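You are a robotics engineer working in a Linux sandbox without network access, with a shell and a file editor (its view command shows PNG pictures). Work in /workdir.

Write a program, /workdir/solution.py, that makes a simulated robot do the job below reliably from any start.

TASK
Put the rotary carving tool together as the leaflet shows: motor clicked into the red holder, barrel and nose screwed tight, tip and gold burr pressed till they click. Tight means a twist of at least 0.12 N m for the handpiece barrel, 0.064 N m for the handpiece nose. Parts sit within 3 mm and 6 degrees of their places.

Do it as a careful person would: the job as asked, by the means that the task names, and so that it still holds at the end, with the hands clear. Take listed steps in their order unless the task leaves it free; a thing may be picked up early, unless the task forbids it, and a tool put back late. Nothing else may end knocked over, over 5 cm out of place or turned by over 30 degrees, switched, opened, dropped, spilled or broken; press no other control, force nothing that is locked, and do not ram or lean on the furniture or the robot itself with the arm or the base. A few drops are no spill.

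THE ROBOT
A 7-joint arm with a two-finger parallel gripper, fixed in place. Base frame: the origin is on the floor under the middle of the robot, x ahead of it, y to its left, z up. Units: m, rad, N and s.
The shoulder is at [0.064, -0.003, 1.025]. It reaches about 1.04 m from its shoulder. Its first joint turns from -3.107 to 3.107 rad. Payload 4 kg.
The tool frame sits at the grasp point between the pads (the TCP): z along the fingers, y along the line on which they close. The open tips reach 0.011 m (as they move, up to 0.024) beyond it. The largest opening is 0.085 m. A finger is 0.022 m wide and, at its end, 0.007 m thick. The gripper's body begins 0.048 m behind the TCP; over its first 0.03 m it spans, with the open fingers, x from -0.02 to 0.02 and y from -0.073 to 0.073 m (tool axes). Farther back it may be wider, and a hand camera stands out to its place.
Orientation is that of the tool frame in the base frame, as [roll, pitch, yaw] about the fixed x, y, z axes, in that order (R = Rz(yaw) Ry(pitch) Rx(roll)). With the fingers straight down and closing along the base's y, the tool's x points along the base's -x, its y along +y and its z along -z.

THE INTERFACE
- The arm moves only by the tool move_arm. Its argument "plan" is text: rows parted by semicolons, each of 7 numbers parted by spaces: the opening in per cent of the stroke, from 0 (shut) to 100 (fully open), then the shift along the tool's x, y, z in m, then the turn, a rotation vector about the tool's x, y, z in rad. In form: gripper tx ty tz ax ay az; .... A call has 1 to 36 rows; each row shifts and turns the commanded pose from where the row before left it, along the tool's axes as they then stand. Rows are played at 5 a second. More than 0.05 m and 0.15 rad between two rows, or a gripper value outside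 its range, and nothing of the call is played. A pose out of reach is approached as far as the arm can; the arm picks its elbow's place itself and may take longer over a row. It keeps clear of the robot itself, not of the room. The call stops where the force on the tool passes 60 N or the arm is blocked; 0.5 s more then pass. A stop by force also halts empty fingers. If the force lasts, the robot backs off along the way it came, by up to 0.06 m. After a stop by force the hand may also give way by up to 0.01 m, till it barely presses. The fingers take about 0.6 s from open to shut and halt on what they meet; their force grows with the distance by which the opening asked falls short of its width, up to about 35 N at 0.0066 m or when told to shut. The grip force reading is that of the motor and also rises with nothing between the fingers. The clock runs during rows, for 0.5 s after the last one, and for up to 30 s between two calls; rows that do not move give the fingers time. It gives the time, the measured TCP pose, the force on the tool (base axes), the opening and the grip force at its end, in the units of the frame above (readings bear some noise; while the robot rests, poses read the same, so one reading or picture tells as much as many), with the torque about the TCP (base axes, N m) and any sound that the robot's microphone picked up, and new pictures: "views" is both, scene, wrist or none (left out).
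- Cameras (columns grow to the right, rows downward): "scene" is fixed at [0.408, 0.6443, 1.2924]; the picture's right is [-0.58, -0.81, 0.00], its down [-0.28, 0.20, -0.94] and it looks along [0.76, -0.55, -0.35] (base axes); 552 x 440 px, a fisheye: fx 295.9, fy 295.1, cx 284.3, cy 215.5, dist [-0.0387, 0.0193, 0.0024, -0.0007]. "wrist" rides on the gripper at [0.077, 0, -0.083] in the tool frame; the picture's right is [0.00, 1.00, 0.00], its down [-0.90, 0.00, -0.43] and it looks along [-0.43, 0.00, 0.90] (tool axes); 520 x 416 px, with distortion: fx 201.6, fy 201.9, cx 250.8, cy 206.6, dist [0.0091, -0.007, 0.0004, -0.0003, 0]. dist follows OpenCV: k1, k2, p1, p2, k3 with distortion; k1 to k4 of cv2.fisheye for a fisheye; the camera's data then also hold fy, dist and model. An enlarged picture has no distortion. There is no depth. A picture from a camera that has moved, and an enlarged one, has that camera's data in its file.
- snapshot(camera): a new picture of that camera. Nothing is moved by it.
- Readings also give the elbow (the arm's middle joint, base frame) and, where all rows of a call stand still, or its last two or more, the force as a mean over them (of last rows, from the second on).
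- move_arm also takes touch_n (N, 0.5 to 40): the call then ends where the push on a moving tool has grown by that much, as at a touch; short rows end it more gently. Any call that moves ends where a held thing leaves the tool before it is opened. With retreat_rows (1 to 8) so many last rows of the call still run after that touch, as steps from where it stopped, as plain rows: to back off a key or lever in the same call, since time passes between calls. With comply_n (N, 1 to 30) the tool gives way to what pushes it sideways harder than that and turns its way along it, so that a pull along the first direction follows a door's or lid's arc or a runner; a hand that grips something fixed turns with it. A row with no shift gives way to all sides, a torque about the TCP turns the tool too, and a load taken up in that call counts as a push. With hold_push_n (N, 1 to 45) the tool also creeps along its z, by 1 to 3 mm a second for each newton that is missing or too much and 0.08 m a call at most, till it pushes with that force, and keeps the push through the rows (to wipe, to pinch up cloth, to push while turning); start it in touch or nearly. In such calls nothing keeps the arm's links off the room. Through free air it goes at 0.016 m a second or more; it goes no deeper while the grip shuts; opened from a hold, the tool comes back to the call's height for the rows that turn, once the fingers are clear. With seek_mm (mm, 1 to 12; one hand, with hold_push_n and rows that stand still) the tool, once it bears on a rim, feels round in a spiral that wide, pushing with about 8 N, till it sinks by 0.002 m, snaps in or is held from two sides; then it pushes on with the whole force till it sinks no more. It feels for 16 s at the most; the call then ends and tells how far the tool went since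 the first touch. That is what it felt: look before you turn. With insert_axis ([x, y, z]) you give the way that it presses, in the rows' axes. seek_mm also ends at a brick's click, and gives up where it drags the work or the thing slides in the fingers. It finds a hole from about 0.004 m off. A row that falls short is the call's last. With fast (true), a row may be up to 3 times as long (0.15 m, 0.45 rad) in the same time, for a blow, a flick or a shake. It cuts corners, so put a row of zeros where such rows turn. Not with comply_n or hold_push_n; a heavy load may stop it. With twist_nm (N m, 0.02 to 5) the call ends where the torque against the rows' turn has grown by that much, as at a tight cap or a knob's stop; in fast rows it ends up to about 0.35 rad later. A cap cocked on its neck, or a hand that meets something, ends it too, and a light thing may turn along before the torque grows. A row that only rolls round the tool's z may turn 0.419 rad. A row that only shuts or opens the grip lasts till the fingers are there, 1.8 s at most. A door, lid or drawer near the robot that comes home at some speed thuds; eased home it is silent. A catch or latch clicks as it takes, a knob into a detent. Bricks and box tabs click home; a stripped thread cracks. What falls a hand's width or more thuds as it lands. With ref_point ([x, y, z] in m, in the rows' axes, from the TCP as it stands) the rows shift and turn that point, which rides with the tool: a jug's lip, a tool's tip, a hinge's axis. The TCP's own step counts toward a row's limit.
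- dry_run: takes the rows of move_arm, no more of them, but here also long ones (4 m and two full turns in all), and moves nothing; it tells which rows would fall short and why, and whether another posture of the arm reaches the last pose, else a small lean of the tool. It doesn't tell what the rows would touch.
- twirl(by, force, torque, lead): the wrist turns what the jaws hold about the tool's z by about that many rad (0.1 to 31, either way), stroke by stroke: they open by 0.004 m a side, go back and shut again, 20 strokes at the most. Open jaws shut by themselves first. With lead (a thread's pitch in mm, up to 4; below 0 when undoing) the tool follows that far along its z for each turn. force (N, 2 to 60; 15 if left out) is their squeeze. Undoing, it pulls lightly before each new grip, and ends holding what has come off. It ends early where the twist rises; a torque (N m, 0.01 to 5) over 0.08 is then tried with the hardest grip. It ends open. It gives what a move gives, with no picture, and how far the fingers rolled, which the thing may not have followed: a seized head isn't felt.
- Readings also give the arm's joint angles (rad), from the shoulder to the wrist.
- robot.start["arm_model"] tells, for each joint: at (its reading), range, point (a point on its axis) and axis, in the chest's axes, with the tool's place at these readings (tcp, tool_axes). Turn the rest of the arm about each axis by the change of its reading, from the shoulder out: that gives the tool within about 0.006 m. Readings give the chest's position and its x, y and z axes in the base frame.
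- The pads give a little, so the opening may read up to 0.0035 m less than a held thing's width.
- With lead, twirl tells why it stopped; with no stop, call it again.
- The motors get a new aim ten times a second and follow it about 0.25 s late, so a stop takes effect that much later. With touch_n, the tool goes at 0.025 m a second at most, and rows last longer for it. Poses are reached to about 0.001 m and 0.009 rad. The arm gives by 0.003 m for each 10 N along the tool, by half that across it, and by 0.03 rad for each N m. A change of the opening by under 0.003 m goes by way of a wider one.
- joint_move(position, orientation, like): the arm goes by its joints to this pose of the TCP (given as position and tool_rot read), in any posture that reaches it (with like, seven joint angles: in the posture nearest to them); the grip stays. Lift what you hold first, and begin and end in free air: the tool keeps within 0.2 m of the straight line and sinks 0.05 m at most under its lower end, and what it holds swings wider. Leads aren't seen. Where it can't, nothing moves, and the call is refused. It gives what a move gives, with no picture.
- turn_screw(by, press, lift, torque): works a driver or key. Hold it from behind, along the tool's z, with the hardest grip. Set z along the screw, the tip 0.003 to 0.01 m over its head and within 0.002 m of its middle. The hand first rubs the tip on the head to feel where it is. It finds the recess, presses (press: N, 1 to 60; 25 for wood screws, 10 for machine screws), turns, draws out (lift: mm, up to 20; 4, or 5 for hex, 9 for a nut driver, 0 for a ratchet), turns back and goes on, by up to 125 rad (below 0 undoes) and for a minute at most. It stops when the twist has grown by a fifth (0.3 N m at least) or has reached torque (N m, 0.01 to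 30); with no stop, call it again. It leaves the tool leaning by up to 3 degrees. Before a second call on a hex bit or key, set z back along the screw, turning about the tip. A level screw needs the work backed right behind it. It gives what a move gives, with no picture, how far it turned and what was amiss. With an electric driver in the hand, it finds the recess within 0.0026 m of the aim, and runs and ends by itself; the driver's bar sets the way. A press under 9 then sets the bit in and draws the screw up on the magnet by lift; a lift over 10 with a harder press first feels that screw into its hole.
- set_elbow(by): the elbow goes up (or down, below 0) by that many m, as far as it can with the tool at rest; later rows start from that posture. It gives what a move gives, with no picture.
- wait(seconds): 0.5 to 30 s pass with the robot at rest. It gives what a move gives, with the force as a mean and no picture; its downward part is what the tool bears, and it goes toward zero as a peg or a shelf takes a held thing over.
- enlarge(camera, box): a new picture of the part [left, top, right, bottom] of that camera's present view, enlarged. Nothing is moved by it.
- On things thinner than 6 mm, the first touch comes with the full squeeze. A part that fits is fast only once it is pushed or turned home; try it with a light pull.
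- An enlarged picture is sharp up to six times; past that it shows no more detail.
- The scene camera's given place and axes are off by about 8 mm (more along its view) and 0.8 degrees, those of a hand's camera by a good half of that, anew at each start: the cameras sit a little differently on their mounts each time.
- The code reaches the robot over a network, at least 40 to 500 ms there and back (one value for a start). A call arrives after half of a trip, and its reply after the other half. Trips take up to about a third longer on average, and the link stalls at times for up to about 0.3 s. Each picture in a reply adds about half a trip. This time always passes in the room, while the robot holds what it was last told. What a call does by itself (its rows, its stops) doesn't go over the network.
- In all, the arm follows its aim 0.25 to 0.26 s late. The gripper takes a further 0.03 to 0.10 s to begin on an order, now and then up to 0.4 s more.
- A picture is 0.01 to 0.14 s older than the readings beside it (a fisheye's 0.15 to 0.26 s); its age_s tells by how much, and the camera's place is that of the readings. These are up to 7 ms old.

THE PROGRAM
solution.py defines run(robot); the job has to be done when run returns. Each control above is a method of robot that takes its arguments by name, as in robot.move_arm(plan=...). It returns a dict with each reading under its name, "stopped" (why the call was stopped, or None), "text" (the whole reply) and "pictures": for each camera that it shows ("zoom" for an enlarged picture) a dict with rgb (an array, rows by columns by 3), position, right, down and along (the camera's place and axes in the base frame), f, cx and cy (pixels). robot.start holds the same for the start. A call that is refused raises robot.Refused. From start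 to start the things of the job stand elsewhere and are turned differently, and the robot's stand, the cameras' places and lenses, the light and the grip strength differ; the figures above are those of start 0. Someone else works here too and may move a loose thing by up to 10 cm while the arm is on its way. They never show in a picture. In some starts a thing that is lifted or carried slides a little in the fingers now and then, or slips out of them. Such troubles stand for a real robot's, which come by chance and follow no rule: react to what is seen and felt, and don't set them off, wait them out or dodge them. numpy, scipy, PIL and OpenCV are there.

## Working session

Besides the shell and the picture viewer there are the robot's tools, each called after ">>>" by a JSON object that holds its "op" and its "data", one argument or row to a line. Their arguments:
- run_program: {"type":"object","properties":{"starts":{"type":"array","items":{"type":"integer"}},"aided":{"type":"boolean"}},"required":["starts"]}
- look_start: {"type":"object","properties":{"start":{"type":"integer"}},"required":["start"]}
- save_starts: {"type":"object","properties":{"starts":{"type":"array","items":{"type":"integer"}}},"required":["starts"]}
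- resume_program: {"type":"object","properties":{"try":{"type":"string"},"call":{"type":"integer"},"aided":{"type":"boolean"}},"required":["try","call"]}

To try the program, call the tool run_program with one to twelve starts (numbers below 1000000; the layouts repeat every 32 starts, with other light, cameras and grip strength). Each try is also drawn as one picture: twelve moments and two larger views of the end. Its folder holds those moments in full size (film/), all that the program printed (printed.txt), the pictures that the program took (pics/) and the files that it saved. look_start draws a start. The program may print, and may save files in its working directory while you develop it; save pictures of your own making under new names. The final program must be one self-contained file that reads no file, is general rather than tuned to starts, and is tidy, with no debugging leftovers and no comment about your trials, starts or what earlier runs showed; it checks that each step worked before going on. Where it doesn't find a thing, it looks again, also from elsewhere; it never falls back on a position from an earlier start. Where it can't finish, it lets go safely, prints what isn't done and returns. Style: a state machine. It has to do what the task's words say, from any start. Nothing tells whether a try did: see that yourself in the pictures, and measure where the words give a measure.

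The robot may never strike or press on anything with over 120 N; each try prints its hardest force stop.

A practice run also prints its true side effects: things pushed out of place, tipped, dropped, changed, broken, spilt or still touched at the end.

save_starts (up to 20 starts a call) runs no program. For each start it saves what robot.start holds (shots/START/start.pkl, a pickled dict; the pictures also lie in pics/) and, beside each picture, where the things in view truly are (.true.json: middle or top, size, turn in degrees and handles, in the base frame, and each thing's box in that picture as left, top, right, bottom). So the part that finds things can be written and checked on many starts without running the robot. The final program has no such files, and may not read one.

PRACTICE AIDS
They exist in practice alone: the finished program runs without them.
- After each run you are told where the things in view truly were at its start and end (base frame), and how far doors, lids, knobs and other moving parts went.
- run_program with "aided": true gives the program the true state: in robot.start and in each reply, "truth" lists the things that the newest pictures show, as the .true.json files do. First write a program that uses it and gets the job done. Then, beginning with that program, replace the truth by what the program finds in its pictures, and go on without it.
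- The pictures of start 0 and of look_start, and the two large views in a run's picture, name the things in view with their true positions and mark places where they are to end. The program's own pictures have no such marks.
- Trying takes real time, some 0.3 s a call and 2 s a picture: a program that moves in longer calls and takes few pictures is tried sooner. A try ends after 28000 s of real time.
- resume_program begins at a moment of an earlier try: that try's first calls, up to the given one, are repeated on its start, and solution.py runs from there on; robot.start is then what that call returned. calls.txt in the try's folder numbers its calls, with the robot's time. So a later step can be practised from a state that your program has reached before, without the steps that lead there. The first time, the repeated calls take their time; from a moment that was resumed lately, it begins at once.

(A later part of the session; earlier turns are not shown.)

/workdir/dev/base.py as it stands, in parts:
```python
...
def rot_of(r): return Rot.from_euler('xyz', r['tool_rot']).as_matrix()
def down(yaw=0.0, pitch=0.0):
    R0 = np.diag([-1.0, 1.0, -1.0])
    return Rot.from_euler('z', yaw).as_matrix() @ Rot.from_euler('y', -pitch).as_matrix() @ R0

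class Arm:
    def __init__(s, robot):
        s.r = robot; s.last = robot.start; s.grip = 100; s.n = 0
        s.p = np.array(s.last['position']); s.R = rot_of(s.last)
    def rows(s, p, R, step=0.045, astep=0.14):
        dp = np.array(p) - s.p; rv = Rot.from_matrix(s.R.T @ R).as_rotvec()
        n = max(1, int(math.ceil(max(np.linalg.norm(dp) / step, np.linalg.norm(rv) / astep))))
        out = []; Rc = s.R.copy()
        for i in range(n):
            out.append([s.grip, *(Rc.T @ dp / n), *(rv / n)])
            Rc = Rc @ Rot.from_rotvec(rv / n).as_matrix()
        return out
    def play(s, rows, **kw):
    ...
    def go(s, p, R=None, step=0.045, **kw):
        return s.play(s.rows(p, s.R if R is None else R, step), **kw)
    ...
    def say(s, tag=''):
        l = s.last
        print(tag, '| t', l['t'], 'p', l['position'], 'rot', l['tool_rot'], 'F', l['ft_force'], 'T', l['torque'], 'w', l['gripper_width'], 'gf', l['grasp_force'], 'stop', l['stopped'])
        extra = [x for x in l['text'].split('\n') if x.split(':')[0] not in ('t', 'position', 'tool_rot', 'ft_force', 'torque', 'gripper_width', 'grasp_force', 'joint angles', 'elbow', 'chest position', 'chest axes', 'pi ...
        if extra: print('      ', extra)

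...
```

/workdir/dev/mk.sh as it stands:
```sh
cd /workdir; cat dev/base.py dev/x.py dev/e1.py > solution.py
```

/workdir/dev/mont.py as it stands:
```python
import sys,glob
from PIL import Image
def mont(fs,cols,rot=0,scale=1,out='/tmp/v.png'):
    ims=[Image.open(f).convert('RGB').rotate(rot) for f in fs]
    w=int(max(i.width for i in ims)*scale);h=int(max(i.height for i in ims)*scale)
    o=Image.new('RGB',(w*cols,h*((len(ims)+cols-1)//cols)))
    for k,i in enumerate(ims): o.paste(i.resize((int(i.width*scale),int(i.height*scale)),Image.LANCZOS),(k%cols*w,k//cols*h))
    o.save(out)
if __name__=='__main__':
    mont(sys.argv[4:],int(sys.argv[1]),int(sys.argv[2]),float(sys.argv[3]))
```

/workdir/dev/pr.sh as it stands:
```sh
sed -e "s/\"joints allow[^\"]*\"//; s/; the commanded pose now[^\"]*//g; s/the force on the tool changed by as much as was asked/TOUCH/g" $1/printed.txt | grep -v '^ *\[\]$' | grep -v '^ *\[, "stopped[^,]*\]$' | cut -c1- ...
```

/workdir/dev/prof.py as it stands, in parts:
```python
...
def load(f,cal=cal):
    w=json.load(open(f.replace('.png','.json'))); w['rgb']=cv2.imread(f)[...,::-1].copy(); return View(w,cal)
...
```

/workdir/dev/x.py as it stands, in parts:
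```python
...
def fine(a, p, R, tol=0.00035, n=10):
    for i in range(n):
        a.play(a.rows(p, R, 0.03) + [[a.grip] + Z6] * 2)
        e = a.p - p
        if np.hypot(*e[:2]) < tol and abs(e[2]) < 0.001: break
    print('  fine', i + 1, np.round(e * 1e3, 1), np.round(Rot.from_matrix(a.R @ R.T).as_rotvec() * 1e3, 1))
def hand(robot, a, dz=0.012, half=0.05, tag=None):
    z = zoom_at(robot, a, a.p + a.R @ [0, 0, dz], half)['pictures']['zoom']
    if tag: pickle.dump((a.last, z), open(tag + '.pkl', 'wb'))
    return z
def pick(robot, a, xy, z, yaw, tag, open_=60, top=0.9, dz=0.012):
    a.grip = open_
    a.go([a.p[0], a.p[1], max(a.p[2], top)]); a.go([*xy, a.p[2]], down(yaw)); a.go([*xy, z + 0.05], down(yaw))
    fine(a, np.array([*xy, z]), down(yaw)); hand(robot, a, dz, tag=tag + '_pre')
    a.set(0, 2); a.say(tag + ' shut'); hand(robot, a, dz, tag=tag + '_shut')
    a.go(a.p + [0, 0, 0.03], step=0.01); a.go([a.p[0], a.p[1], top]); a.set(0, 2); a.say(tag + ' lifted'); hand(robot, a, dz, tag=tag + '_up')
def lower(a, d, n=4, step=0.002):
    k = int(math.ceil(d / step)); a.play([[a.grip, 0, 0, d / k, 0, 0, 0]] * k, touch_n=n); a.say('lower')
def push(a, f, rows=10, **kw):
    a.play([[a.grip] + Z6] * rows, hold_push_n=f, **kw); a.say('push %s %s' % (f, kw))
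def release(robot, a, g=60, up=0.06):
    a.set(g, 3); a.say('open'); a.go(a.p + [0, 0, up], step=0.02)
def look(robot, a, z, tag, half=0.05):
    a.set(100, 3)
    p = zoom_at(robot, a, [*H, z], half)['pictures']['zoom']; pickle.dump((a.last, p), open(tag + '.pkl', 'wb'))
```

View /tmp/v.png

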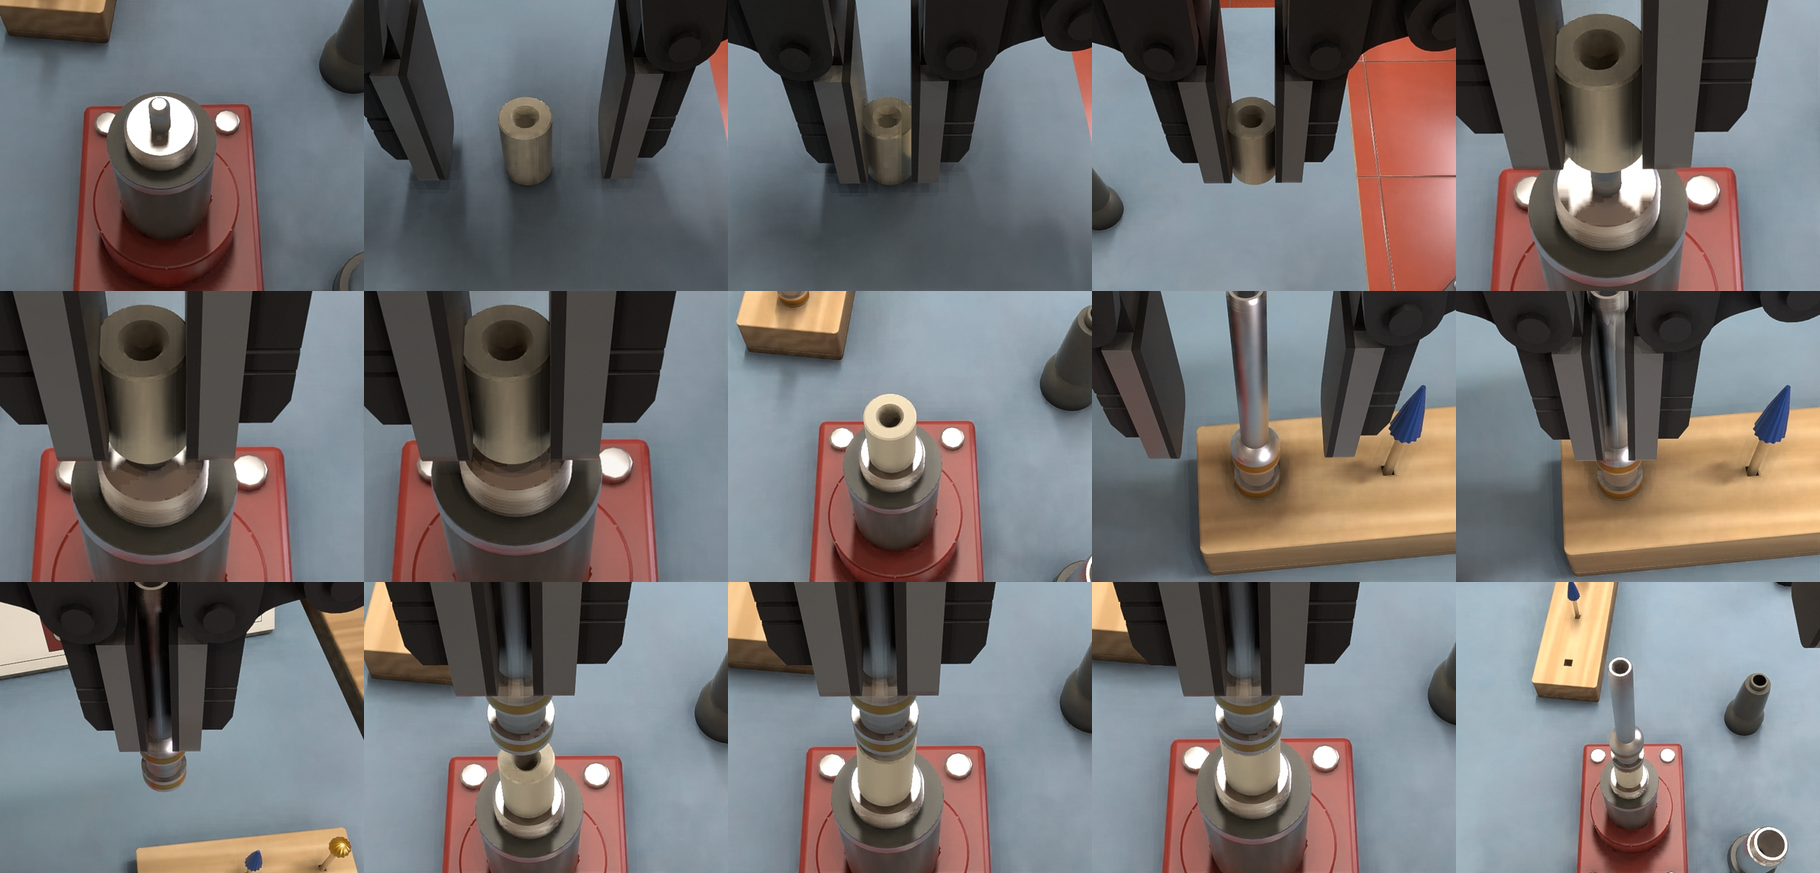

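```bash
cd /workdir; cat > dev/e1.py <<'EOF'
def run(robot):
    a = Arm(robot); R = down(-0.5)
    pick(robot, a, [0.6099, 0.1049], 0.792, -0.5, 'barrel', 55, 0.975, dz=0.025)
    a.go([*H, 0.975], R); fine(a, np.array([*H, 0.9095 + 0.052 + 0.003]), R); hand(robot, a, 0.04, 0.04, tag='barrel_over')
    lower(a, 0.07, 5, 0.005); fine(a, np.array([*H, a.p[2]]), R)
    lower(a, 0.04, 5); hand(robot, a, 0.04, 0.04, tag='barrel_in')
    for i in range(4):
        a.play([[0, 0, 0, 0, 0, 0, 0.14]] * 9, hold_push_n=5, twist_nm=0.1); a.say('turn')
    hand(robot, a, 0.04, 0.04, tag='barrel_turned')
EOF
sh dev/mk.sh
```

```text
(no output)
```

>>> {"op": "resume_program", "data": {
  "try": "runs/011_start0",
  "call": 97
}}

```text
start 0: the program ran to its end; ended at 187 s after 47 calls; force stops 0; side effects: hp barrel is still touched; picture: runs/012_start0/film.png
truly, at the start (base frame, m): drive coupling middle [0.508, 0.068, 0.75], turned 66.0 degrees; collet spindle middle [0.725, -0.024, 0.789], turned -96.0 degrees; ribbed lock ring middle [0.555, -0.123, 0.755], turned -167.0 degrees; handpiece motor middle [0.629, -0.109, 0.779], turned -70.0 degrees; handpiece barrel middle [0.61, 0.105, 0.764], turned 12.0 degrees; handpiece nose middle [0.604, 0.01, 0.765], turned -7.0 degrees; nose tip middle [0.792, 0.129, 0.745], turned -67.0 degrees
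truly, at the end (base frame, m): collet spindle middle [0.68, 0.08, 0.871], turned -175.0 degrees; ribbed lock ring middle [0.555, -0.123, 0.755], turned -167.0 degrees; handpiece motor middle [0.68, 0.08, 0.792], turned -90.0 degrees; handpiece barrel middle [0.68, 0.08, 0.84], turned 83.0 degrees; handpiece nose middle [0.604, 0.01, 0.765], turned -7.0 degrees; gold ball burr middle [0.716, -0.103, 0.77], turned -96.0 degrees; blue taper burr middle [0.72, -0.064, 0.771], turned -96.0 degrees; burr block middle [0.72, -0.064, 0.75], turned -96.0 degrees; carving tool leaflet middle [0.995, 0.074, 0.873], turned -90.0 degrees
  fine 8 [ 0.2  0.1 -0.9] [-1.4  0.8  4.4]
barrel shut | t 138.0 p [0.6102, 0.105, 0.7912] rot [-3.14, 0.0, 2.646] F [0.3, 0.5, -0.3] T [-0.01, 0.0, 0.03] w 0.021 gf 35.1 stop None
       ['mean force: [-0.17, -0.03, 0.06]', "joints allow a turn about the tool's z of: [6.283, -1.222]"]
barrel lifted | t 143.0 p [0.6089, 0.1056, 0.9746] rot [3.14, -0.005, 2.646] F [0.0, 0.5, -0.3] T [0.0, -0.05, 0.01] w 0.021 gf 34.7 stop None
       ['mean force: [-0.12, 0.06, -0.55]', "joints allow a turn about the tool's z of: [6.109, -1.047]"]
  fine 10 [ 0.4 -0.5 -0.2] [1.9 4.7 1.4]
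lower | t 161.2 p [0.6794, 0.0799, 0.8946] rot [-3.141, -0.007, 2.642] F [0.9, 0.3, -0.7] T [0.01, 0.01, -0.03] w 0.021 gf 34.6 stop None
       ["joints allow a turn about the tool's z of: [6.109, -0.698]"]
  fine 9 [0.1 0.3 0.3] [-1.6 -3.7  0.4]
lower | t 176.5 p [0.6802, 0.0801, 0.8684] rot [3.14, 0.005, 2.642] F [2.4, 1.7, 0.8] T [0.01, -0.07, -0.02] w 0.021 gf 34.9 stop stopped in row 16: the force on the tool changed by as much as was asked; the commanded pose now lies on the row's line, as far along as the tool got
       ["joints allow a turn about the tool's z of: [6.109, -0.873]", "stopped in row 16: the force on the tool changed by as much as was asked; the commanded pose now lies on the row's line, as far along as the tool got"]
turn | t 179.3 p [0.6797, 0.0798, 0.8682] rot [3.136, -0.002, 1.386] F [0.1, 1.3, 4.5] T [0.03, 0.04, 0.0] w 0.021 gf 34.9 stop None
       ["joints allow a turn about the tool's z of: [4.887, -2.094]"]
turn | t 181.8 p [0.6796, 0.08, 0.8676] rot [-3.14, -0.005, 0.126] F [0.5, 1.9, 5.1] T [-0.01, -0.01, -0.02] w 0.021 gf 34.7 stop None
       ["joints allow a turn about the tool's z of: [3.665, -3.316]"]
turn | t 184.4 p [0.6795, 0.0805, 0.8674] rot [-3.136, -0.004, -1.134] F [0.8, 0.4, 2.3] T [0.07, -0.07, 0.03] w 0.021 gf 34.7 stop None
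       ["joints allow a turn about the tool's z of: [2.269, -4.712]"]
turn | t 187.0 p [0.68, 0.0803, 0.8671] rot [-3.138, 0.007, -2.391] F [1.4, 1.3, 5.3] T [0.0, 0.03, 0.01] w 0.021 gf 35.2 stop None
       ["joints allow a turn about the tool's z of: [1.047, -5.934]"]
```

```bash
cd /workdir; tail -2 runs/012_start0/calls.txt; cat >> dev/x.py <<'EOF'
def twirl(robot, a, **kw):
    a.last = robot.twirl(**kw); a.p = np.array(a.last['position']); a.R = rot_of(a.last); a.grip = a.last['gripper_width'] / 0.00085; a.say('twirl %s' % kw)
EOF
cat > dev/e1.py <<'EOF'
def run(robot):
    a = Arm(robot); a.grip = 0
    twirl(robot, a, by=20, force=20, torque=0.16, lead=1.5)
    hand(robot, a, 0.04, 0.04, tag='barrel_tight')
    twirl(robot, a, by=3, force=20, torque=0.16, lead=1.5)
    release(robot, a, 60, 0.07); R = down(-1.57); a.go(a.p, R); look(robot, a, 0.86, 'a_barrel', 0.07)
    pick(robot, a, [0.5553, -0.1233], 0.74 + 0.041, -1.57, 'ring', 60, 0.965, dz=0.025)
    a.go([*H, 0.965], R); fine(a, np.array([*H, 0.9095 + 0.041 + 0.003]), R, 0.0006); hand(robot, a, 0.04, 0.04, tag='ring_over')
    lower(a, 0.045, 5, 0.005); fine(a, np.array([*H, a.p[2]]), R, 0.0006)
    lower(a, 0.048, 5, 0.004); hand(robot, a, 0.04, 0.04, tag='ring_in')
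    release(robot, a, 60, 0.07); look(robot, a, 0.86, 'a_ring', 0.07)
EOF
sh dev/mk.sh
```

```text
143 187.0 s move_arm
144 187.1 s enlarge
```

>>> {"op": "resume_program", "data": {
  "try": "runs/012_start0",
  "call": 143
}}

```text
start 0: the program ran to its end; ended at 318 s after 39 calls; force stops 0; side effects: none; picture: runs/013_start0/film.png
truly, at the start (base frame, m): drive coupling middle [0.508, 0.068, 0.75], turned 66.0 degrees; collet spindle middle [0.725, -0.024, 0.789], turned -96.0 degrees; ribbed lock ring middle [0.555, -0.123, 0.755], turned -167.0 degrees; handpiece motor middle [0.629, -0.109, 0.779], turned -70.0 degrees; handpiece barrel middle [0.61, 0.105, 0.764], turned 12.0 degrees; handpiece nose middle [0.604, 0.01, 0.765], turned -7.0 degrees; nose tip middle [0.792, 0.129, 0.745], turned -67.0 degrees
truly, at the end (base frame, m): collet spindle middle [0.68, 0.08, 0.871], turned -176.0 degrees; ribbed lock ring middle [0.68, 0.081, 0.839], turned -167.0 degrees; handpiece motor middle [0.68, 0.08, 0.792], turned -92.0 degrees; handpiece barrel middle [0.68, 0.08, 0.838], turned 10.0 degrees; handpiece nose middle [0.604, 0.01, 0.765], turned -7.0 degrees; nose tip middle [0.792, 0.129, 0.745], turned -67.0 degrees; gold ball burr middle [0.716, -0.103, 0.77], turned -96.0 degrees; blue taper burr middle [0.72, -0.064, 0.771], turned -96.0 degrees; burr block middle [0.72, -0.064, 0.75], turned -96.0 degrees; carving tool leaflet middle [0.995, 0.074, 0.873], turned -90.0 degrees; blue plug middle [0.836, -0.26, 0.747], turned -90.0 degrees
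 0.0804, 0.8654] rot [3.137, -0.002, -0.379] F [-0.4, 0.0, 0.7] T [0.0, -0.01, -0.01] w 0.0317 gf 0.0 stop the twist at the wrist rose to the torque asked for
       ['mean force: [-0.03, 0.23, 0.02]', 'fingers rolled: 13.491', 'strokes: 7', 'stopped: the twist at the wrist rose to the torque asked for']
twirl {'by': 3, 'force': 20, 'torque': 0.16, 'lead': 1.5} | t 269.7 p [0.6798, 0.0804, 0.8655] rot [3.136, -0.002, -0.41] F [0.6, -0.2, -0.3] T [0.01, 0.04, 0.03] w 0.0317 gf 0.0 stop the twist at the wrist rose to the torque asked for
       ['mean force: [-0.01, 0.09, 0.0]', 'fingers rolled: 0.035', 'strokes: 2', 'stopped: the twist at the wrist rose to the torque asked for']
open | t 271.2 p [0.6799, 0.0803, 0.8655] rot [3.136, -0.002, -0.41] F [-0.1, -0.1, -0.1] T [0.01, -0.01, 0.0] w 0.0507 gf 0.0 stop None
       ['mean force: [-0.23, 0.07, -0.04]', "joints allow a turn about the tool's z of: [2.967, -4.014]"]
  fine 10 [-0.6  0.5 -0.2] [-2.   8.6  2.4]
ring shut | t 297.6 p [0.5548, -0.1228, 0.7809] rot [-3.133, 0.002, 1.574] F [-0.1, -0.7, 0.3] T [-0.02, 0.01, 0.02] w 0.0273 gf 34.5 stop None
       ['mean force: [0.03, -0.14, -0.03]', "joints allow a turn about the tool's z of: [5.76, -2.094]"]
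ring lifted | t 302.1 p [0.5545, -0.123, 0.9655] rot [-3.133, 0.002, 1.574] F [0.1, -0.2, 0.2] T [-0.02, 0.0, 0.0] w 0.0273 gf 34.6 stop None
       ['mean force: [-0.04, -0.11, 0.08]', "joints allow a turn about the tool's z of: [5.585, -2.094]"]
  fine 1 [-0.3  0.1  0.1] [-0.   0.4  0.4]
lower | t 308.2 p [0.6783, 0.0802, 0.9073] rot [-3.14, 0.0, 1.572] F [0.3, -0.5, 0.9] T [0.0, 0.01, -0.02] w 0.0273 gf 34.8 stop None
       ["joints allow a turn about the tool's z of: [4.887, -1.92]"]
  fine 1 [-0.3  0.3  0. ] [-0.   1.6  0.4]
lower | t 312.8 p [0.6797, 0.0807, 0.8654] rot [-3.14, 0.0, 1.572] F [0.8, -0.7, 2.0] T [-0.02, 0.06, 0.01] w 0.0273 gf 34.6 stop stopped in row 12: the force on the tool changed by as much as was asked; the commanded pose now lies on the row's line, as far along as the tool got
       ["joints allow a turn about the tool's z of: [4.887, -1.92]", "stopped in row 12: the force on the tool changed by as much as was asked; the commanded pose now lies on the row's line, as far along as the tool got"]
open | t 314.5 p [0.6797, 0.0807, 0.8654] rot [-3.14, 0.0, 1.572] F [-0.3, -0.7, 1.0] T [-0.04, 0.01, -0.02] w 0.0508 gf 0.0 stop None
       ['mean force: [0.07, -0.07, 0.1]', "joints allow a turn about the tool's z of: [4.887, -1.92]"]
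```

```bash
cd /workdir; tail -2 runs/013_start0/calls.txt; cat > dev/e1.py <<'EOF'
def run(robot):
    a = Arm(robot); R = down(-0.5)
    pick(robot, a, [0.6046, 0.0096], 0.74 + 0.0265, -0.5, 'nose', 55, 0.95, dz=0.005)
    a.go([*H, 0.95], R); fine(a, np.array([*H, 0.9095 + 0.0265 + 0.003]), R, 0.0006); hand(robot, a, 0.01, 0.05, tag='nose_over')
    lower(a, 0.045, 5, 0.005); fine(a, np.array([*H, a.p[2]]), R, 0.0005)
    lower(a, 0.02, 5); hand(robot, a, 0.01, 0.05, tag='nose_in')
    twirl(robot, a, by=28, force=20, torque=0.1, lead=1.0)
    release(robot, a, 60, 0.09); R = down(-1.57); a.go(a.p, R); look(robot, a, 0.87, 'a_nose', 0.07)
    pick(robot, a, [0.7923, 0.1290], 0.74 + 0.026, -1.57, 'tip', 45, 0.95, dz=0.02)
    a.go([*H, 0.95], R); fine(a, np.array([*H, 0.9095 + 0.026 + 0.003]), R, 0.0004); hand(robot, a, 0.025, 0.03, tag='tip_over')
    lower(a, 0.016, 5); hand(robot, a, 0.025, 0.03, tag='tip_in')
    push(a, 10, 5); push(a, 15, 5); push(a, 20, 5); hand(robot, a, 0.025, 0.03, tag='tip_home')
    release(robot, a, 45, 0.03); look(robot, a, 0.9, 'a_tip', 0.03)
    pick(robot, a, [0.7158, -0.1041], 0.791 + 0.012, -1.57, 'burr', 35, 0.99, dz=0.03)
    a.go([*H, 0.99], R); fine(a, np.array([*H, 0.9095 + 0.059 + 0.003]), R, 0.0004); hand(robot, a, 0.035, 0.04, tag='burr_over')
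    lower(a, 0.02, 4); hand(robot, a, 0.035, 0.04, tag='burr_in')
EOF
sh dev/mk.sh
```

```text
181 317.6 s move_arm
182 317.8 s enlarge
```

>>> {"op": "resume_program", "data": {
  "try": "runs/013_start0",
  "call": 181
}}

```text
start 0: the program ran to its end; ended at 500 s after 115 calls; force stops 0; side effects: none; picture: runs/014_start0/film.png
truly, at the start (base frame, m): drive coupling middle [0.508, 0.068, 0.75], turned 66.0 degrees; collet spindle middle [0.725, -0.024, 0.789], turned -96.0 degrees; ribbed lock ring middle [0.555, -0.123, 0.755], turned -167.0 degrees; handpiece motor middle [0.629, -0.109, 0.779], turned -70.0 degrees; handpiece barrel middle [0.61, 0.105, 0.764], turned 12.0 degrees; handpiece nose middle [0.604, 0.01, 0.765], turned -7.0 degrees; nose tip middle [0.792, 0.129, 0.745], turned -67.0 degrees
truly, at the end (base frame, m): collet spindle middle [0.68, 0.08, 0.871], turned -176.0 degrees; ribbed lock ring middle [0.68, 0.08, 0.839], turned -169.0 degrees; handpiece motor middle [0.68, 0.08, 0.792], turned -92.0 degrees; handpiece barrel middle [0.68, 0.08, 0.838], turned 10.0 degrees; handpiece nose middle [0.68, 0.08, 0.879], turned 43.0 degrees; nose tip middle [0.792, 0.129, 0.745], turned -67.0 degrees; gold ball burr middle [0.716, -0.103, 0.77], turned -96.0 degrees; blue taper burr middle [0.72, -0.064, 0.771], turned -96.0 degrees; burr block middle [0.72, -0.064, 0.75], turned -96.0 degrees; carving tool leaflet middle [0.995, 0.074, 0.873], turned -90.0 degrees; blue plug middle [0.836, -0.26, 0.747], turned -90.0 degrees
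]
tip shut | t 443.0 p [0.6768, 0.0892, 0.9588] rot [-3.131, 0.011, 2.826] F [0.5, 0.3, 0.1] T [-0.04, -0.01, 0.06] w 0.0 gf 25.6 stop None
       ['mean force: [-0.06, -0.15, -0.02]', "joints allow a turn about the tool's z of: [0.0, -6.109]"]
tip lifted | t 446.5 p [0.6756, 0.0883, 0.9497] rot [-3.129, 0.012, 2.833] F [0.3, 0.4, 0.0] T [-0.01, 0.0, -0.01] w 0.0 gf 26.1 stop None
       ['mean force: [-0.2, -0.01, 0.03]', "joints allow a turn about the tool's z of: [0.0, -5.934]"]
  fine 10 [-4.4  8.2 11.1] [ -18.2    3.6 1227.3]
lower | t 458.9 p [0.6753, 0.0879, 0.9345] rot [-3.129, 0.012, 2.799] F [1.1, -0.1, -0.2] T [-0.04, 0.02, -0.01] w 0.0 gf 25.8 stop None
       ["joints allow a turn about the tool's z of: [0.0, -6.283]"]
push 10 {} | t 460.8 p [0.6756, 0.088, 0.9324] rot [-3.131, 0.019, 2.799] F [0.0, 0.2, 9.8] T [-0.05, -0.04, 0.01] w 0.0 gf 26.3 stop None
       ['mean force: [0.25, 0.24, 7.6]', "joints allow a turn about the tool's z of: [0.0, -6.283]"]
push 15 {} | t 462.5 p [0.6758, 0.0876, 0.9323] rot [-3.133, 0.024, 2.799] F [-1.0, 0.0, 16.8] T [-0.09, -0.07, -0.04] w 0.0 gf 26.0 stop None
       ['mean force: [-0.33, 0.34, 13.88]', "joints allow a turn about the tool's z of: [0.0, -6.283]"]
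push 20 {} | t 464.1 p [0.6761, 0.0876, 0.9321] rot [-3.134, 0.026, 2.8] F [-0.8, 0.2, 20.2] T [-0.09, -0.07, 0.0] w 0.0 gf 25.6 stop None
       ['mean force: [-0.21, 0.43, 19.19]', "joints allow a turn about the tool's z of: [0.0, -6.283]"]
open | t 466.7 p [0.676, 0.0871, 0.9328] rot [-3.134, 0.026, 2.8] F [-1.2, 0.3, 0.1] T [-0.01, 0.0, 0.0] w 0.038 gf 0.1 stop None
       ['mean force: [-0.23, -0.06, 0.39]', "joints allow a turn about the tool's z of: [0.0, -6.283]"]
  fine 10 [-45.  177.6 140.2] [ -23.    -1.8 1173.3]
burr shut | t 483.7 p [0.6709, 0.0737, 0.9435] rot [-3.131, 0.019, 2.745] F [-0.1, 0.6, -0.4] T [0.01, 0.01, 0.0] w 0.0 gf 28.4 stop None
       ['mean force: [0.02, -0.14, 0.13]', "joints allow a turn about the tool's z of: [0.0, -6.109]"]
burr lifted | t 487.1 p [0.6687, 0.0713, 0.9697] rot [-3.131, 0.023, 2.752] F [0.6, -0.3, 0.3] T [-0.05, -0.02, 0.01] w 0.0 gf 27.6 stop None
       ['mean force: [-0.06, 0.07, 0.13]', "joints allow a turn about the tool's z of: [0.0, -6.109]"]
  fine 10 [-15.8 -11.4  -2.2] [ -30.1  -21.5 1147.3]
lower | t 500.1 p [0.6652, 0.0694, 0.9497] rot [3.14, 0.035, 2.719] F [-0.2, 0.3, -0.4] T [0.0, -0.01, -0.03] w 0.0 gf 27.9 stop None
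       ["joints allow a turn about the tool's z of: [0.0, -6.283]"]
```

```bash
cd /workdir; sh dev/pr.sh runs/014_start0 200 | head -14; grep -n -A3 twirl runs/014_start0/calls.txt; python3 - <<'EOF'
import re
s=open('dev/base.py').read()
s=s.replace("""        dp = np.array(p) - s.p; rv = Rot.from_matrix(s.R.T @ R).as_rotvec()
""","""        dp = np.array(p) - s.p; rv = Rot.from_matrix(s.R.T @ R).as_rotvec()
        j7 = s.last['joint angles'][6] + rv[2] * SGN
        if abs(j7) > 3.0 and abs(rv[2]) > 0.5: rv = rv * (1 - 2 * np.pi / np.linalg.norm(rv))
""").replace("class Arm:","SGN = -1\nclass Arm:")
open('dev/base.py','w').write(s)
s=open('dev/e1.py').read().split('\n')
s=s[:2]+s[7:]
open('dev/e1.py','w').write('\n'.join(s))
EOF
cat dev/e1.py | head -4; sh dev/mk.sh
```

```text
  fine 9 [-0.2  0.2 -0.6] [-0.5  0.3 -2.6]
nose shut | t 332.9 p [0.6044, 0.0098, 0.7659] rot [-3.141, 0.0, 2.639] F [1.1, 0.1, -0.9] T [0.01, -0.03, 0.03] w 0.0257 gf 34.6 stop None
       ['mean force: [-0.18, 0.26, 0.05]', ]
nose lifted | t 338.0 p [0.606, 0.0085, 0.9501] rot [-3.141, 0.0, 2.639] F [-0.2, -0.2, -0.4] T [0.01, 0.01, 0.02] w 0.0257 gf 34.6 stop None
       ['mean force: [-0.05, 0.09, 0.03]', ]
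  fine 4 [-0.1 -0.2  0.4] [-0.5  0.3  6.4]
lower | t 348.1 p [0.68, 0.0796, 0.8964] rot [-3.141, 0.0, 2.648] F [-0.4, 0.4, -0.8] T [0.01, -0.03, -0.01] w 0.0257 gf 34.9 stop None
  fine 5 [-0.3 -0.3  0. ] [-0.5  0.3 -2.6]
lower | t 357.0 p [0.6798, 0.0804, 0.8833] rot [-3.141, 0.0, 2.639] F [-0.3, -0.2, 0.4] T [0.02, 0.01, 0.0] w 0.0257 gf 35.3 stop stopped in row 10: TOUCH
twirl {'by': 28, 'force': 20, 'torque': 0.1, 'lead': 1.0} | t 421.8 p [0.6799, 0.0802, 0.8817] rot [-3.14, -0.009, -2.768] F [0.1, -0.3, -0.7] T [0.01, -0.04, 0.01] w 0.0378 gf 0.0 stop None
       ['mean force: [0.25, 0.01, -0.01]', 'fingers rolled: 17.977', 'strokes: 6']
open | t 423.3 p [0.6799, 0.0802, 0.8817] rot [-3.14, -0.009, -2.768] F [-0.9, -0.3, 0.2] T [0.0, -0.03, 0.01] w 0.0509 gf 0.0 stop None
       ['mean force: [-0.16, 0.05, 0.18]', ]
  fine 10 [-115.5  -39.8  192.9] [  -8.     5.5 1254.4]
144:144 258.5 s twirl
145-145 258.6 s enlarge
146:146 269.3 s twirl
147-147 270.8 s move_arm
148-148 272.3 s move_arm
149-149 275.9 s move_arm
--
215:215 421.8 s twirl
216-216 423.3 s move_arm
217-217 425.0 s move_arm
218-218 427.8 s move_arm
def run(robot):
    a = Arm(robot); R = down(-0.5)
    release(robot, a, 60, 0.09); R = down(-1.57); a.go(a.p, R); look(robot, a, 0.87, 'a_nose', 0.07)
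    pick(robot, a, [0.7923, 0.1290], 0.74 + 0.026, -1.57, 'tip', 45, 0.95, dz=0.02)
```

```bash
cd /workdir; sed -i '2a\    twirl(robot, a, by=12, force=20, torque=0.1, lead=1.0)' dev/e1.py; sh dev/mk.sh
```

```text
(no output)
```

>>> {"op": "resume_program", "data": {
  "try": "runs/014_start0",
  "call": 215
}}

```text
start 0: the program ran to its end; ended at 519 s after 61 calls; force stops 0; side effects: hp burr is still touched; picture: runs/015_start0/film.png
truly, at the start (base frame, m): drive coupling middle [0.508, 0.068, 0.75], turned 66.0 degrees; collet spindle middle [0.725, -0.024, 0.789], turned -96.0 degrees; ribbed lock ring middle [0.555, -0.123, 0.755], turned -167.0 degrees; handpiece motor middle [0.629, -0.109, 0.779], turned -70.0 degrees; handpiece barrel middle [0.61, 0.105, 0.764], turned 12.0 degrees; handpiece nose middle [0.604, 0.01, 0.765], turned -7.0 degrees; nose tip middle [0.792, 0.129, 0.745], turned -67.0 degrees
truly, at the end (base frame, m): collet spindle middle [0.68, 0.08, 0.87], turned -177.0 degrees; ribbed lock ring middle [0.68, 0.08, 0.839], turned -169.0 degrees; handpiece motor middle [0.68, 0.08, 0.792], turned -92.0 degrees; handpiece barrel middle [0.68, 0.08, 0.838], turned 10.0 degrees; handpiece nose middle [0.68, 0.08, 0.879], turned -1.0 degrees; nose tip middle [0.68, 0.08, 0.905], turned -67.0 degrees; gold ball burr middle [0.682, 0.08, 0.933], turned -114.0 degrees; burr block middle [0.72, -0.064, 0.75], turned -96.0 degrees; carving tool leaflet middle [0.995, 0.074, 0.873], turned -90.0 degrees
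T [-0.02, 0.03, 0.01] w 0.014 gf 34.8 stop stopped in row 7: the force on the tool changed by as much as was asked; the commanded pose now lies on the row's line, as far along as the tool got
       ["joints allow a turn about the tool's z of: [4.887, -1.745]", "stopped in row 7: the force on the tool changed by as much as was asked; the commanded pose now lies on the row's line, as far along as the tool got"]
push 10 {} | t 486.5 p [0.6805, 0.0792, 0.9318] rot [3.136, -0.005, 1.576] F [-2.5, 1.6, 9.8] T [0.0, 0.07, 0.03] w 0.014 gf 34.8 stop None
       ['mean force: [-1.68, 0.18, 8.05]', "joints allow a turn about the tool's z of: [4.887, -1.745]"]
push 15 {} | t 488.2 p [0.6804, 0.0788, 0.9274] rot [3.136, -0.005, 1.576] F [-4.1, -0.6, 14.4] T [-0.06, 0.09, 0.03] w 0.014 gf 35.1 stop None
       ['mean force: [-2.93, -0.06, 11.39]', "joints allow a turn about the tool's z of: [5.061, -1.745]", 'heard: snap']
push 20 {} | t 489.9 p [0.6804, 0.0788, 0.9274] rot [3.135, -0.006, 1.576] F [-5.0, -0.4, 20.0] T [-0.05, 0.19, 0.0] w 0.014 gf 34.8 stop None
       ['mean force: [-5.44, -0.55, 18.71]', "joints allow a turn about the tool's z of: [5.061, -1.745]"]
open | t 492.0 p [0.6809, 0.0789, 0.9266] rot [3.135, -0.006, 1.576] F [-0.9, -0.3, 0.2] T [0.0, -0.03, 0.01] w 0.0381 gf 0.0 stop None
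       ['mean force: [-0.27, 0.05, 0.3]', "joints allow a turn about the tool's z of: [4.887, -1.745]"]
  fine 6 [ 0.2  0.  -0.5] [ 0.   1.6 -2.6]
burr shut | t 509.0 p [0.7161, -0.1041, 0.8026] rot [-3.14, 0.0, 1.569] F [0.3, -0.5, -0.2] T [-0.03, 0.01, 0.0] w 0.0098 gf 34.8 stop None
       ['mean force: [0.14, -0.16, 0.05]', "joints allow a turn about the tool's z of: [5.236, -1.396]"]
burr lifted | t 513.3 p [0.7146, -0.1031, 0.9878] rot [-3.14, 0.0, 1.569] F [0.0, -0.5, -1.2] T [0.02, -0.02, 0.02] w 0.0089 gf 34.7 stop None
       ['mean force: [0.07, -0.37, -0.29]', "joints allow a turn about the tool's z of: [4.887, -1.396]"]
  fine 1 [ 0.2 -0.2 -0.1] [ 1.  -2.6  7.4]
lower | t 518.6 p [0.6823, 0.0794, 0.9659] rot [3.139, -0.001, 1.579] F [-0.6, 0.7, 0.6] T [-0.01, 0.01, -0.01] w 0.0088 gf 34.9 stop stopped in row 6: the force on the tool changed by as much as was asked; the commanded pose now lies on the row's line, as far along as the tool got
       ["joints allow a turn about the tool's z of: [4.887, -1.745]", "stopped in row 6: the force on the tool changed by as much as was asked; the commanded pose now lies on the row's line, as far along as the tool got"]
```

```bash
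cd /workdir; D=$(ls -d runs/*_start0 | tail -1); sh dev/pr.sh $D 200; python3 dev/mont.py 5 180 0.7 $(ls $D/pics/*zoom.png | tail -13); tail -1 $D/calls.txt
```

```text
twirl {'by': 12, 'force': 20, 'torque': 0.1, 'lead': 1.0} | t 443.8 p [0.6796, 0.0799, 0.8812] rot [3.133, 0.0, 0.655] F [-0.4, 0.0, 0.7] T [0.0, -0.01, -0.01] w 0.0385 gf 0.0 stop the twist at the wr
       ['mean force: [-0.06, 0.27, 0.02]', 'fingers rolled: 0.559', 'strokes: 2', 'stopped: the twist at the wrist rose to the torque asked for']
open | t 445.2 p [0.6796, 0.0799, 0.8812] rot [3.133, 0.0, 0.655] F [-0.5, 0.2, -0.1] T [0.02, 0.01, -0.02] w 0.0514 gf 0.0 stop None
       ['mean force: [-0.05, -0.26, 0.07]', ]
  fine 10 [-4.9 -0.8  2.4] [ -2.  -19.6   2.4]
tip shut | t 471.7 p [0.7876, 0.1282, 0.7675] rot [3.122, 0.002, 1.566] F [0.3, 0.2, -0.8] T [0.01, 0.04, 0.01] w 0.014 gf 34.8 stop None
       ['mean force: [-0.05, -0.22, -0.14]', ]
tip lifted | t 477.4 p [0.7847, 0.1274, 0.8165] rot [3.115, 0.002, 1.566] F [0.1, -0.5, 0.2] T [0.0, -0.02, 0.0] w 0.014 gf 34.5 stop None
       ['mean force: [-0.02, -0.22, 0.05]', ]
  fine 2 [ 0.2 -0.2 -0.9] [4.  5.6 4.4]
lower | t 484.6 p [0.6801, 0.0791, 0.932] rot [-3.14, -0.005, 1.576] F [0.2, 0.4, 0.0] T [-0.02, 0.03, 0.01] w 0.014 gf 34.8 stop stopped in row 7: TOUCH
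push 10 {} | t 486.5 p [0.6805, 0.0792, 0.9318] rot [3.136, -0.005, 1.576] F [-2.5, 1.6, 9.8] T [0.0, 0.07, 0.03] w 0.014 gf 34.8 stop None
       ['mean force: [-1.68, 0.18, 8.05]', ]
push 15 {} | t 488.2 p [0.6804, 0.0788, 0.9274] rot [3.136, -0.005, 1.576] F [-4.1, -0.6, 14.4] T [-0.06, 0.09, 0.03] w 0.014 gf 35.1 stop None
       ['mean force: [-2.93, -0.06, 11.39]', , 'heard: snap']
push 20 {} | t 489.9 p [0.6804, 0.0788, 0.9274] rot [3.135, -0.006, 1.576] F [-5.0, -0.4, 20.0] T [-0.05, 0.19, 0.0] w 0.014 gf 34.8 stop None
       ['mean force: [-5.44, -0.55, 18.71]', ]
open | t 492.0 p [0.6809, 0.0789, 0.9266] rot [3.135, -0.006, 1.576] F [-0.9, -0.3, 0.2] T [0.0, -0.03, 0.01] w 0.0381 gf 0.0 stop None
       ['mean force: [-0.27, 0.05, 0.3]', ]
  fine 6 [ 0.2  0.  -0.5] [ 0.   1.6 -2.6]
burr shut | t 509.0 p [0.7161, -0.1041, 0.8026] rot [-3.14, 0.0, 1.569] F [0.3, -0.5, -0.2] T [-0.03, 0.01, 0.0] w 0.0098 gf 34.8 stop None
       ['mean force: [0.14, -0.16, 0.05]', ]
burr lifted | t 513.3 p [0.7146, -0.1031, 0.9878] rot [-3.14, 0.0, 1.569] F [0.0, -0.5, -1.2] T [0.02, -0.02, 0.02] w 0.0089 gf 34.7 stop None
       ['mean force: [0.07, -0.37, -0.29]', ]
  fine 1 [ 0.2 -0.2 -0.1] [ 1.  -2.6  7.4]
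lower | t 518.6 p [0.6823, 0.0794, 0.9659] rot [3.139, -0.001, 1.579] F [-0.6, 0.7, 0.6] T [-0.01, 0.01, -0.01] w 0.0088 gf 34.9 stop stopped in row 6: TOUCH
276 518.8 s enlarge
```

View /tmp/v.png

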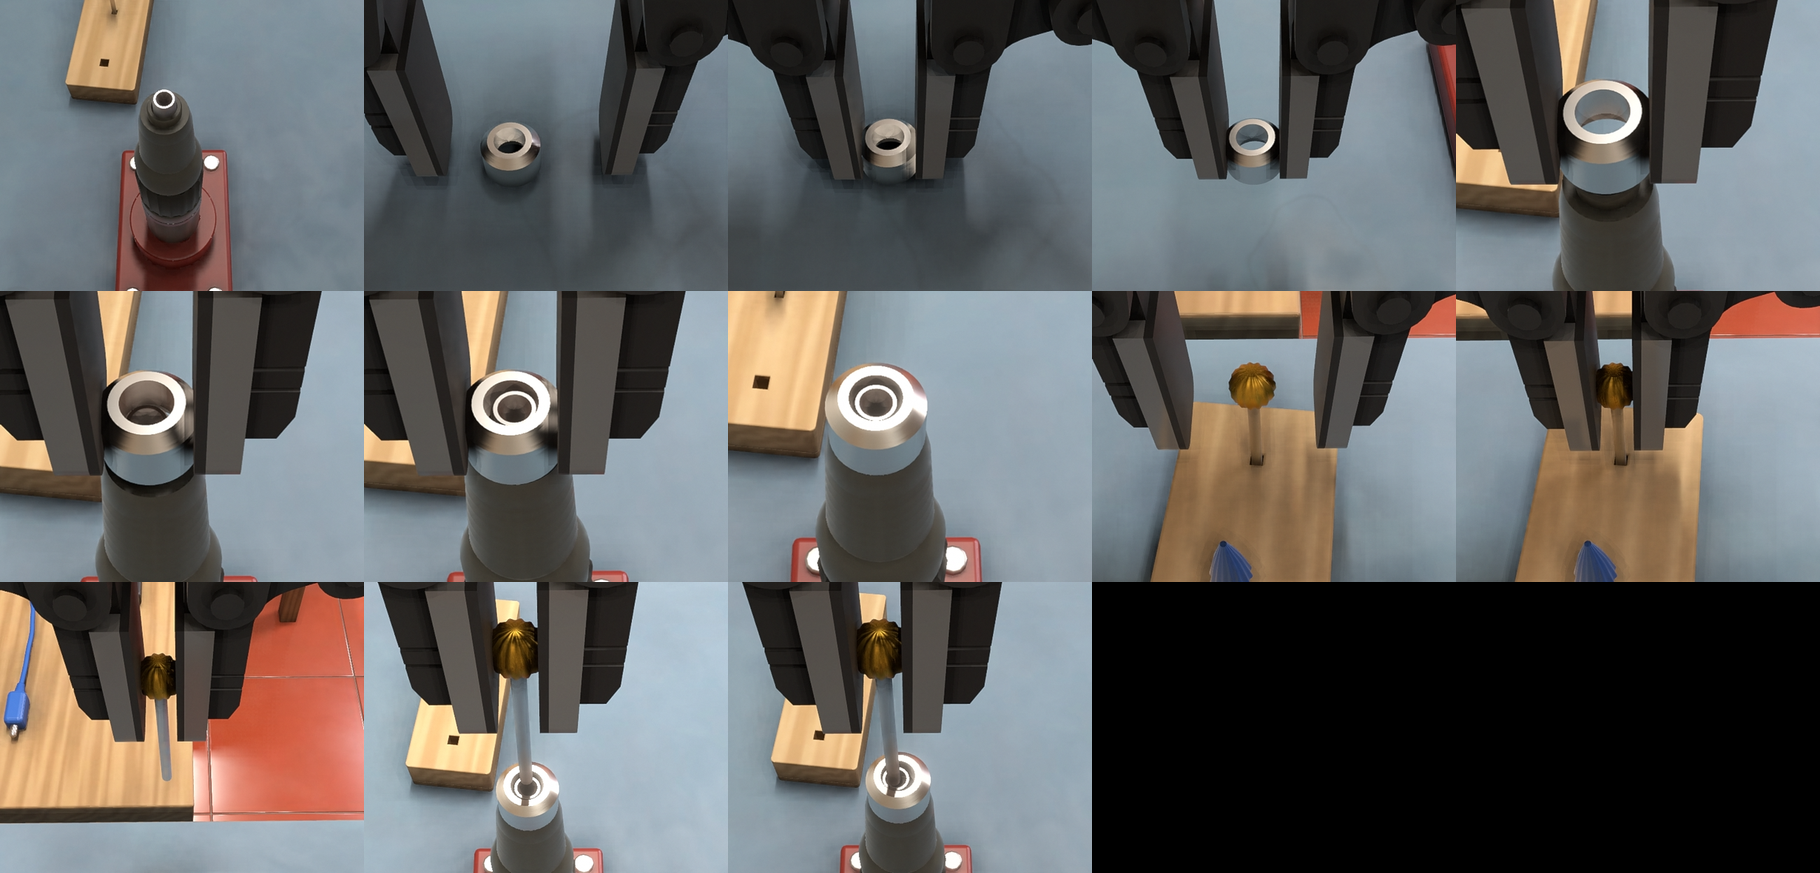

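```bash
cd /workdir; cat > dev/e1.py <<'EOF'
def run(robot):
    a = Arm(robot); a.grip = 0; R = a.R
    fine(a, np.array([*H, a.p[2]]), R, 0.0005); a.say('centred'); hand(robot, a, 0.035, 0.04)
    for f in (3, 3, 6, 9, 12, 16, 20): push(a, f, 8)
    hand(robot, a, 0.035, 0.04)
    a.play([[0, 0, 0, -0.001, 0, 0, 0]] * 8, touch_n=25); a.say('pull')
    a.play([[0, 0, 0, -0.001, 0, 0, 0]] * 3, touch_n=4); a.say('pull')
    release(robot, a, 45, 0.03); look(robot, a, 0.92, 'a_burr', 0.04)
EOF
sh dev/mk.sh; cat > dev/t2.py <<'EOF'
import pickle,numpy as np,cv2,json
for s in range(32):
    d=pickle.load(open(f'shots/{s}/start.pkl','rb')); w=d['pictures']['wrist']
    T={t['name']:t for c in('scene','wrist') for t in json.load(open(f'shots/{s}/pics/000_{c}.true.json'))['things']}
    im=w['rgb'].astype(float); red=((im[...,0]-im[...,1])/(im.sum(2)+1)>0.15).astype(np.uint8)
    n,lab,st,ce=cv2.connectedComponentsWithStats(red); o=[]
    for k in range(1,n):
        if 150<st[k,4]<2500:
            r=w['along']+w['right']*(ce[k,0]-w['cx'])/w['f']+w['down']*(ce[k,1]-w['cy'])/w['f']; P=w['position']+r*(.76-w['position'][2])/r[2]
            if .5<P[0]<.85 and abs(P[1])<.25: o.append(np.round(P[:2],2).tolist())
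    far=max(((np.hypot(t['centre'][0]-.064,t['centre'][1]),k) for k,t in T.items() if not any(x in k for x in('plug','leaflet','fan','block','blue'))))
    print(s,o,round(far[0],3),far[1],T.get('carving tool leaflet',{}).get('centre'))
EOF
python3 dev/t2.py
```

```text
0 [] 0.739 nose tip None
1 [[0.61, -0.03]] 0.674 collet spindle None
2 [[0.61, -0.07]] 0.723 gold ball burr None
3 [[0.58, 0.04]] 0.639 gold ball burr None
4 [[0.57, 0.07]] 0.639 handpiece nose None
5 [[0.61, -0.04], [0.66, 0.24]] 0.704 nose tip None
6 [[0.62, 0.02], [0.85, -0.08]] 0.632 collet spindle None
7 [[0.72, 0.08]] 0.729 gold ball burr None
8 [] 0.69 handpiece barrel None
9 [[0.56, -0.02], [0.83, -0.14]] 0.639 nose tip [0.891, -0.034, 0.873]
10 [[0.67, -0.08], [0.81, 0.2]] 0.755 gold ball burr None
11 [[0.67, 0.02]] 0.699 collet spindle None
12 [[0.56, 0.22], [0.58, -0.03], [0.84, -0.12]] 0.621 gold ball burr None
13 [[0.58, -0.01]] 0.666 gold ball burr None
14 [[0.67, -0.02]] 0.79 handpiece motor None
15 [[0.57, 0.08]] 0.691 handpiece barrel None
16 [[0.62, 0.13]] 0.743 ribbed lock ring None
17 [[0.59, 0.15]] 0.708 collet spindle None
18 [[0.57, 0.03], [0.83, -0.05]] 0.659 nose tip None
19 [[0.67, -0.03]] 0.791 collet spindle None
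20 [[0.58, 0.12], [0.84, 0.02]] 0.617 collet spindle None
21 [[0.66, 0.08], [0.79, -0.16]] 0.759 handpiece nose None
22 [[0.67, -0.02]] 0.746 collet spindle None
23 [[0.5, -0.24]] 0.677 nose tip None
24 [[0.62, -0.07]] 0.692 ribbed lock ring None
25 [] 0.783 handpiece motor None
26 [[0.67, -0.02]] 0.774 handpiece motor None
27 [[0.67, -0.02]] 0.762 ribbed lock ring None
28 [[0.61, -0.01]] 0.726 handpiece nose None
29 [[0.62, -0.02]] 0.68 handpiece motor None
30 [[0.63, 0.03]] 0.734 handpiece motor None
31 [[0.66, 0.07]] 0.738 collet spindle None
```

>>> {"op": "resume_program", "data": {
  "try": "runs/015_start0",
  "call": 275
}}

```text
start 0: the program ran to its end; ended at 555 s after 23 calls; force stops 0; side effects: none; picture: runs/016_start0/film.png
truly, at the start (base frame, m): drive coupling middle [0.508, 0.068, 0.75], turned 66.0 degrees; collet spindle middle [0.725, -0.024, 0.789], turned -96.0 degrees; ribbed lock ring middle [0.555, -0.123, 0.755], turned -167.0 degrees; handpiece motor middle [0.629, -0.109, 0.779], turned -70.0 degrees; handpiece barrel middle [0.61, 0.105, 0.764], turned 12.0 degrees; handpiece nose middle [0.604, 0.01, 0.765], turned -7.0 degrees; nose tip middle [0.792, 0.129, 0.745], turned -67.0 degrees
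truly, at the end (base frame, m): collet spindle middle [0.68, 0.08, 0.87], turned -172.0 degrees; ribbed lock ring middle [0.68, 0.08, 0.839], turned -169.0 degrees; handpiece motor middle [0.68, 0.08, 0.792], turned -92.0 degrees; handpiece barrel middle [0.68, 0.08, 0.838], turned 10.0 degrees; handpiece nose middle [0.68, 0.08, 0.879], turned -2.0 degrees; nose tip middle [0.682, 0.082, 0.908], turned -69.0 degrees; gold ball burr middle [0.684, 0.083, 0.93], turned -99.0 degrees; blue taper burr middle [0.718, -0.064, 0.771], turned -98.0 degrees; burr block middle [0.718, -0.064, 0.75], turned -98.0 degrees; carving tool leaflet middle [0.995, 0.074, 0.873], turned -90.0 degrees; blue plug middle [0.836, -0.26, 0.747], turned -90.0 degrees
0.0094 gf 34.9 stop None
       ['mean force: [0.38, 0.62, 2.68]', "joints allow a turn about the tool's z of: [4.887, -1.571]"]
push 3 {} | t 533.0 p [0.6807, 0.0798, 0.9703] rot [3.141, -0.014, 1.549] F [0.7, 0.8, 2.4] T [0.05, -0.04, -0.04] w 0.0094 gf 35.4 stop None
       ['mean force: [0.39, 0.03, 2.63]', "joints allow a turn about the tool's z of: [4.887, -1.571]"]
push 3 {} | t 535.3 p [0.6808, 0.0797, 0.9661] rot [-3.14, -0.013, 1.548] F [0.7, 0.1, 0.6] T [-0.02, 0.01, 0.03] w 0.0094 gf 34.6 stop None
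       ['mean force: [0.37, 0.18, 1.54]', "joints allow a turn about the tool's z of: [4.887, -1.571]"]
push 6 {} | t 537.6 p [0.6806, 0.0804, 0.9609] rot [3.14, -0.014, 1.548] F [-0.1, -0.5, 5.8] T [0.01, 0.0, 0.02] w 0.0094 gf 34.8 stop None
       ['mean force: [0.35, 0.33, 3.97]', "joints allow a turn about the tool's z of: [4.887, -1.571]"]
push 9 {} | t 539.9 p [0.6806, 0.08, 0.9608] rot [3.136, -0.016, 1.55] F [-0.3, 0.9, 9.3] T [0.05, 0.01, 0.04] w 0.0094 gf 34.5 stop None
       ['mean force: [-0.75, 0.26, 8.72]', "joints allow a turn about the tool's z of: [4.887, -1.571]"]
push 12 {} | t 542.1 p [0.6814, 0.08, 0.9605] rot [3.135, -0.016, 1.55] F [-0.5, -0.4, 12.9] T [0.03, -0.01, 0.05] w 0.0094 gf 34.9 stop None
       ['mean force: [-0.69, 0.13, 11.52]', "joints allow a turn about the tool's z of: [4.887, -1.571]"]
push 16 {} | t 544.4 p [0.6814, 0.08, 0.9604] rot [3.13, -0.016, 1.55] F [-0.4, -0.3, 15.0] T [0.03, -0.04, 0.01] w 0.0094 gf 35.1 stop None
       ['mean force: [-0.72, 0.22, 14.82]', "joints allow a turn about the tool's z of: [4.887, -1.571]"]
push 20 {} | t 546.7 p [0.6818, 0.0805, 0.9591] rot [3.126, -0.016, 1.552] F [-0.5, -0.6, 18.8] T [0.03, 0.0, 0.03] w 0.0094 gf 34.8 stop None
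       ['mean force: [-0.41, -0.13, 18.75]', "joints allow a turn about the tool's z of: [4.887, -1.571]"]
pull | t 549.2 p [0.6811, 0.0801, 0.9592] rot [3.13, -0.018, 1.553] F [1.4, 0.2, 8.7] T [0.03, -0.06, 0.03] w 0.0094 gf 34.3 stop None
       ["joints allow a turn about the tool's z of: [4.887, -1.571]"]
pull | t 550.5 p [0.681, 0.0801, 0.9592] rot [3.136, -0.016, 1.553] F [0.8, 0.6, 5.7] T [0.07, -0.04, -0.02] w 0.0094 gf 35.1 stop None
       ["joints allow a turn about the tool's z of: [4.887, -1.571]"]
open | t 552.4 p [0.681, 0.0802, 0.9592] rot [3.136, -0.016, 1.553] F [0.1, 0.0, 1.0] T [0.0, -0.02, 0.04] w 0.0384 gf 0.1 stop None
       ['mean force: [0.26, 0.13, 0.03]', "joints allow a turn about the tool's z of: [4.887, -1.571]"]
```

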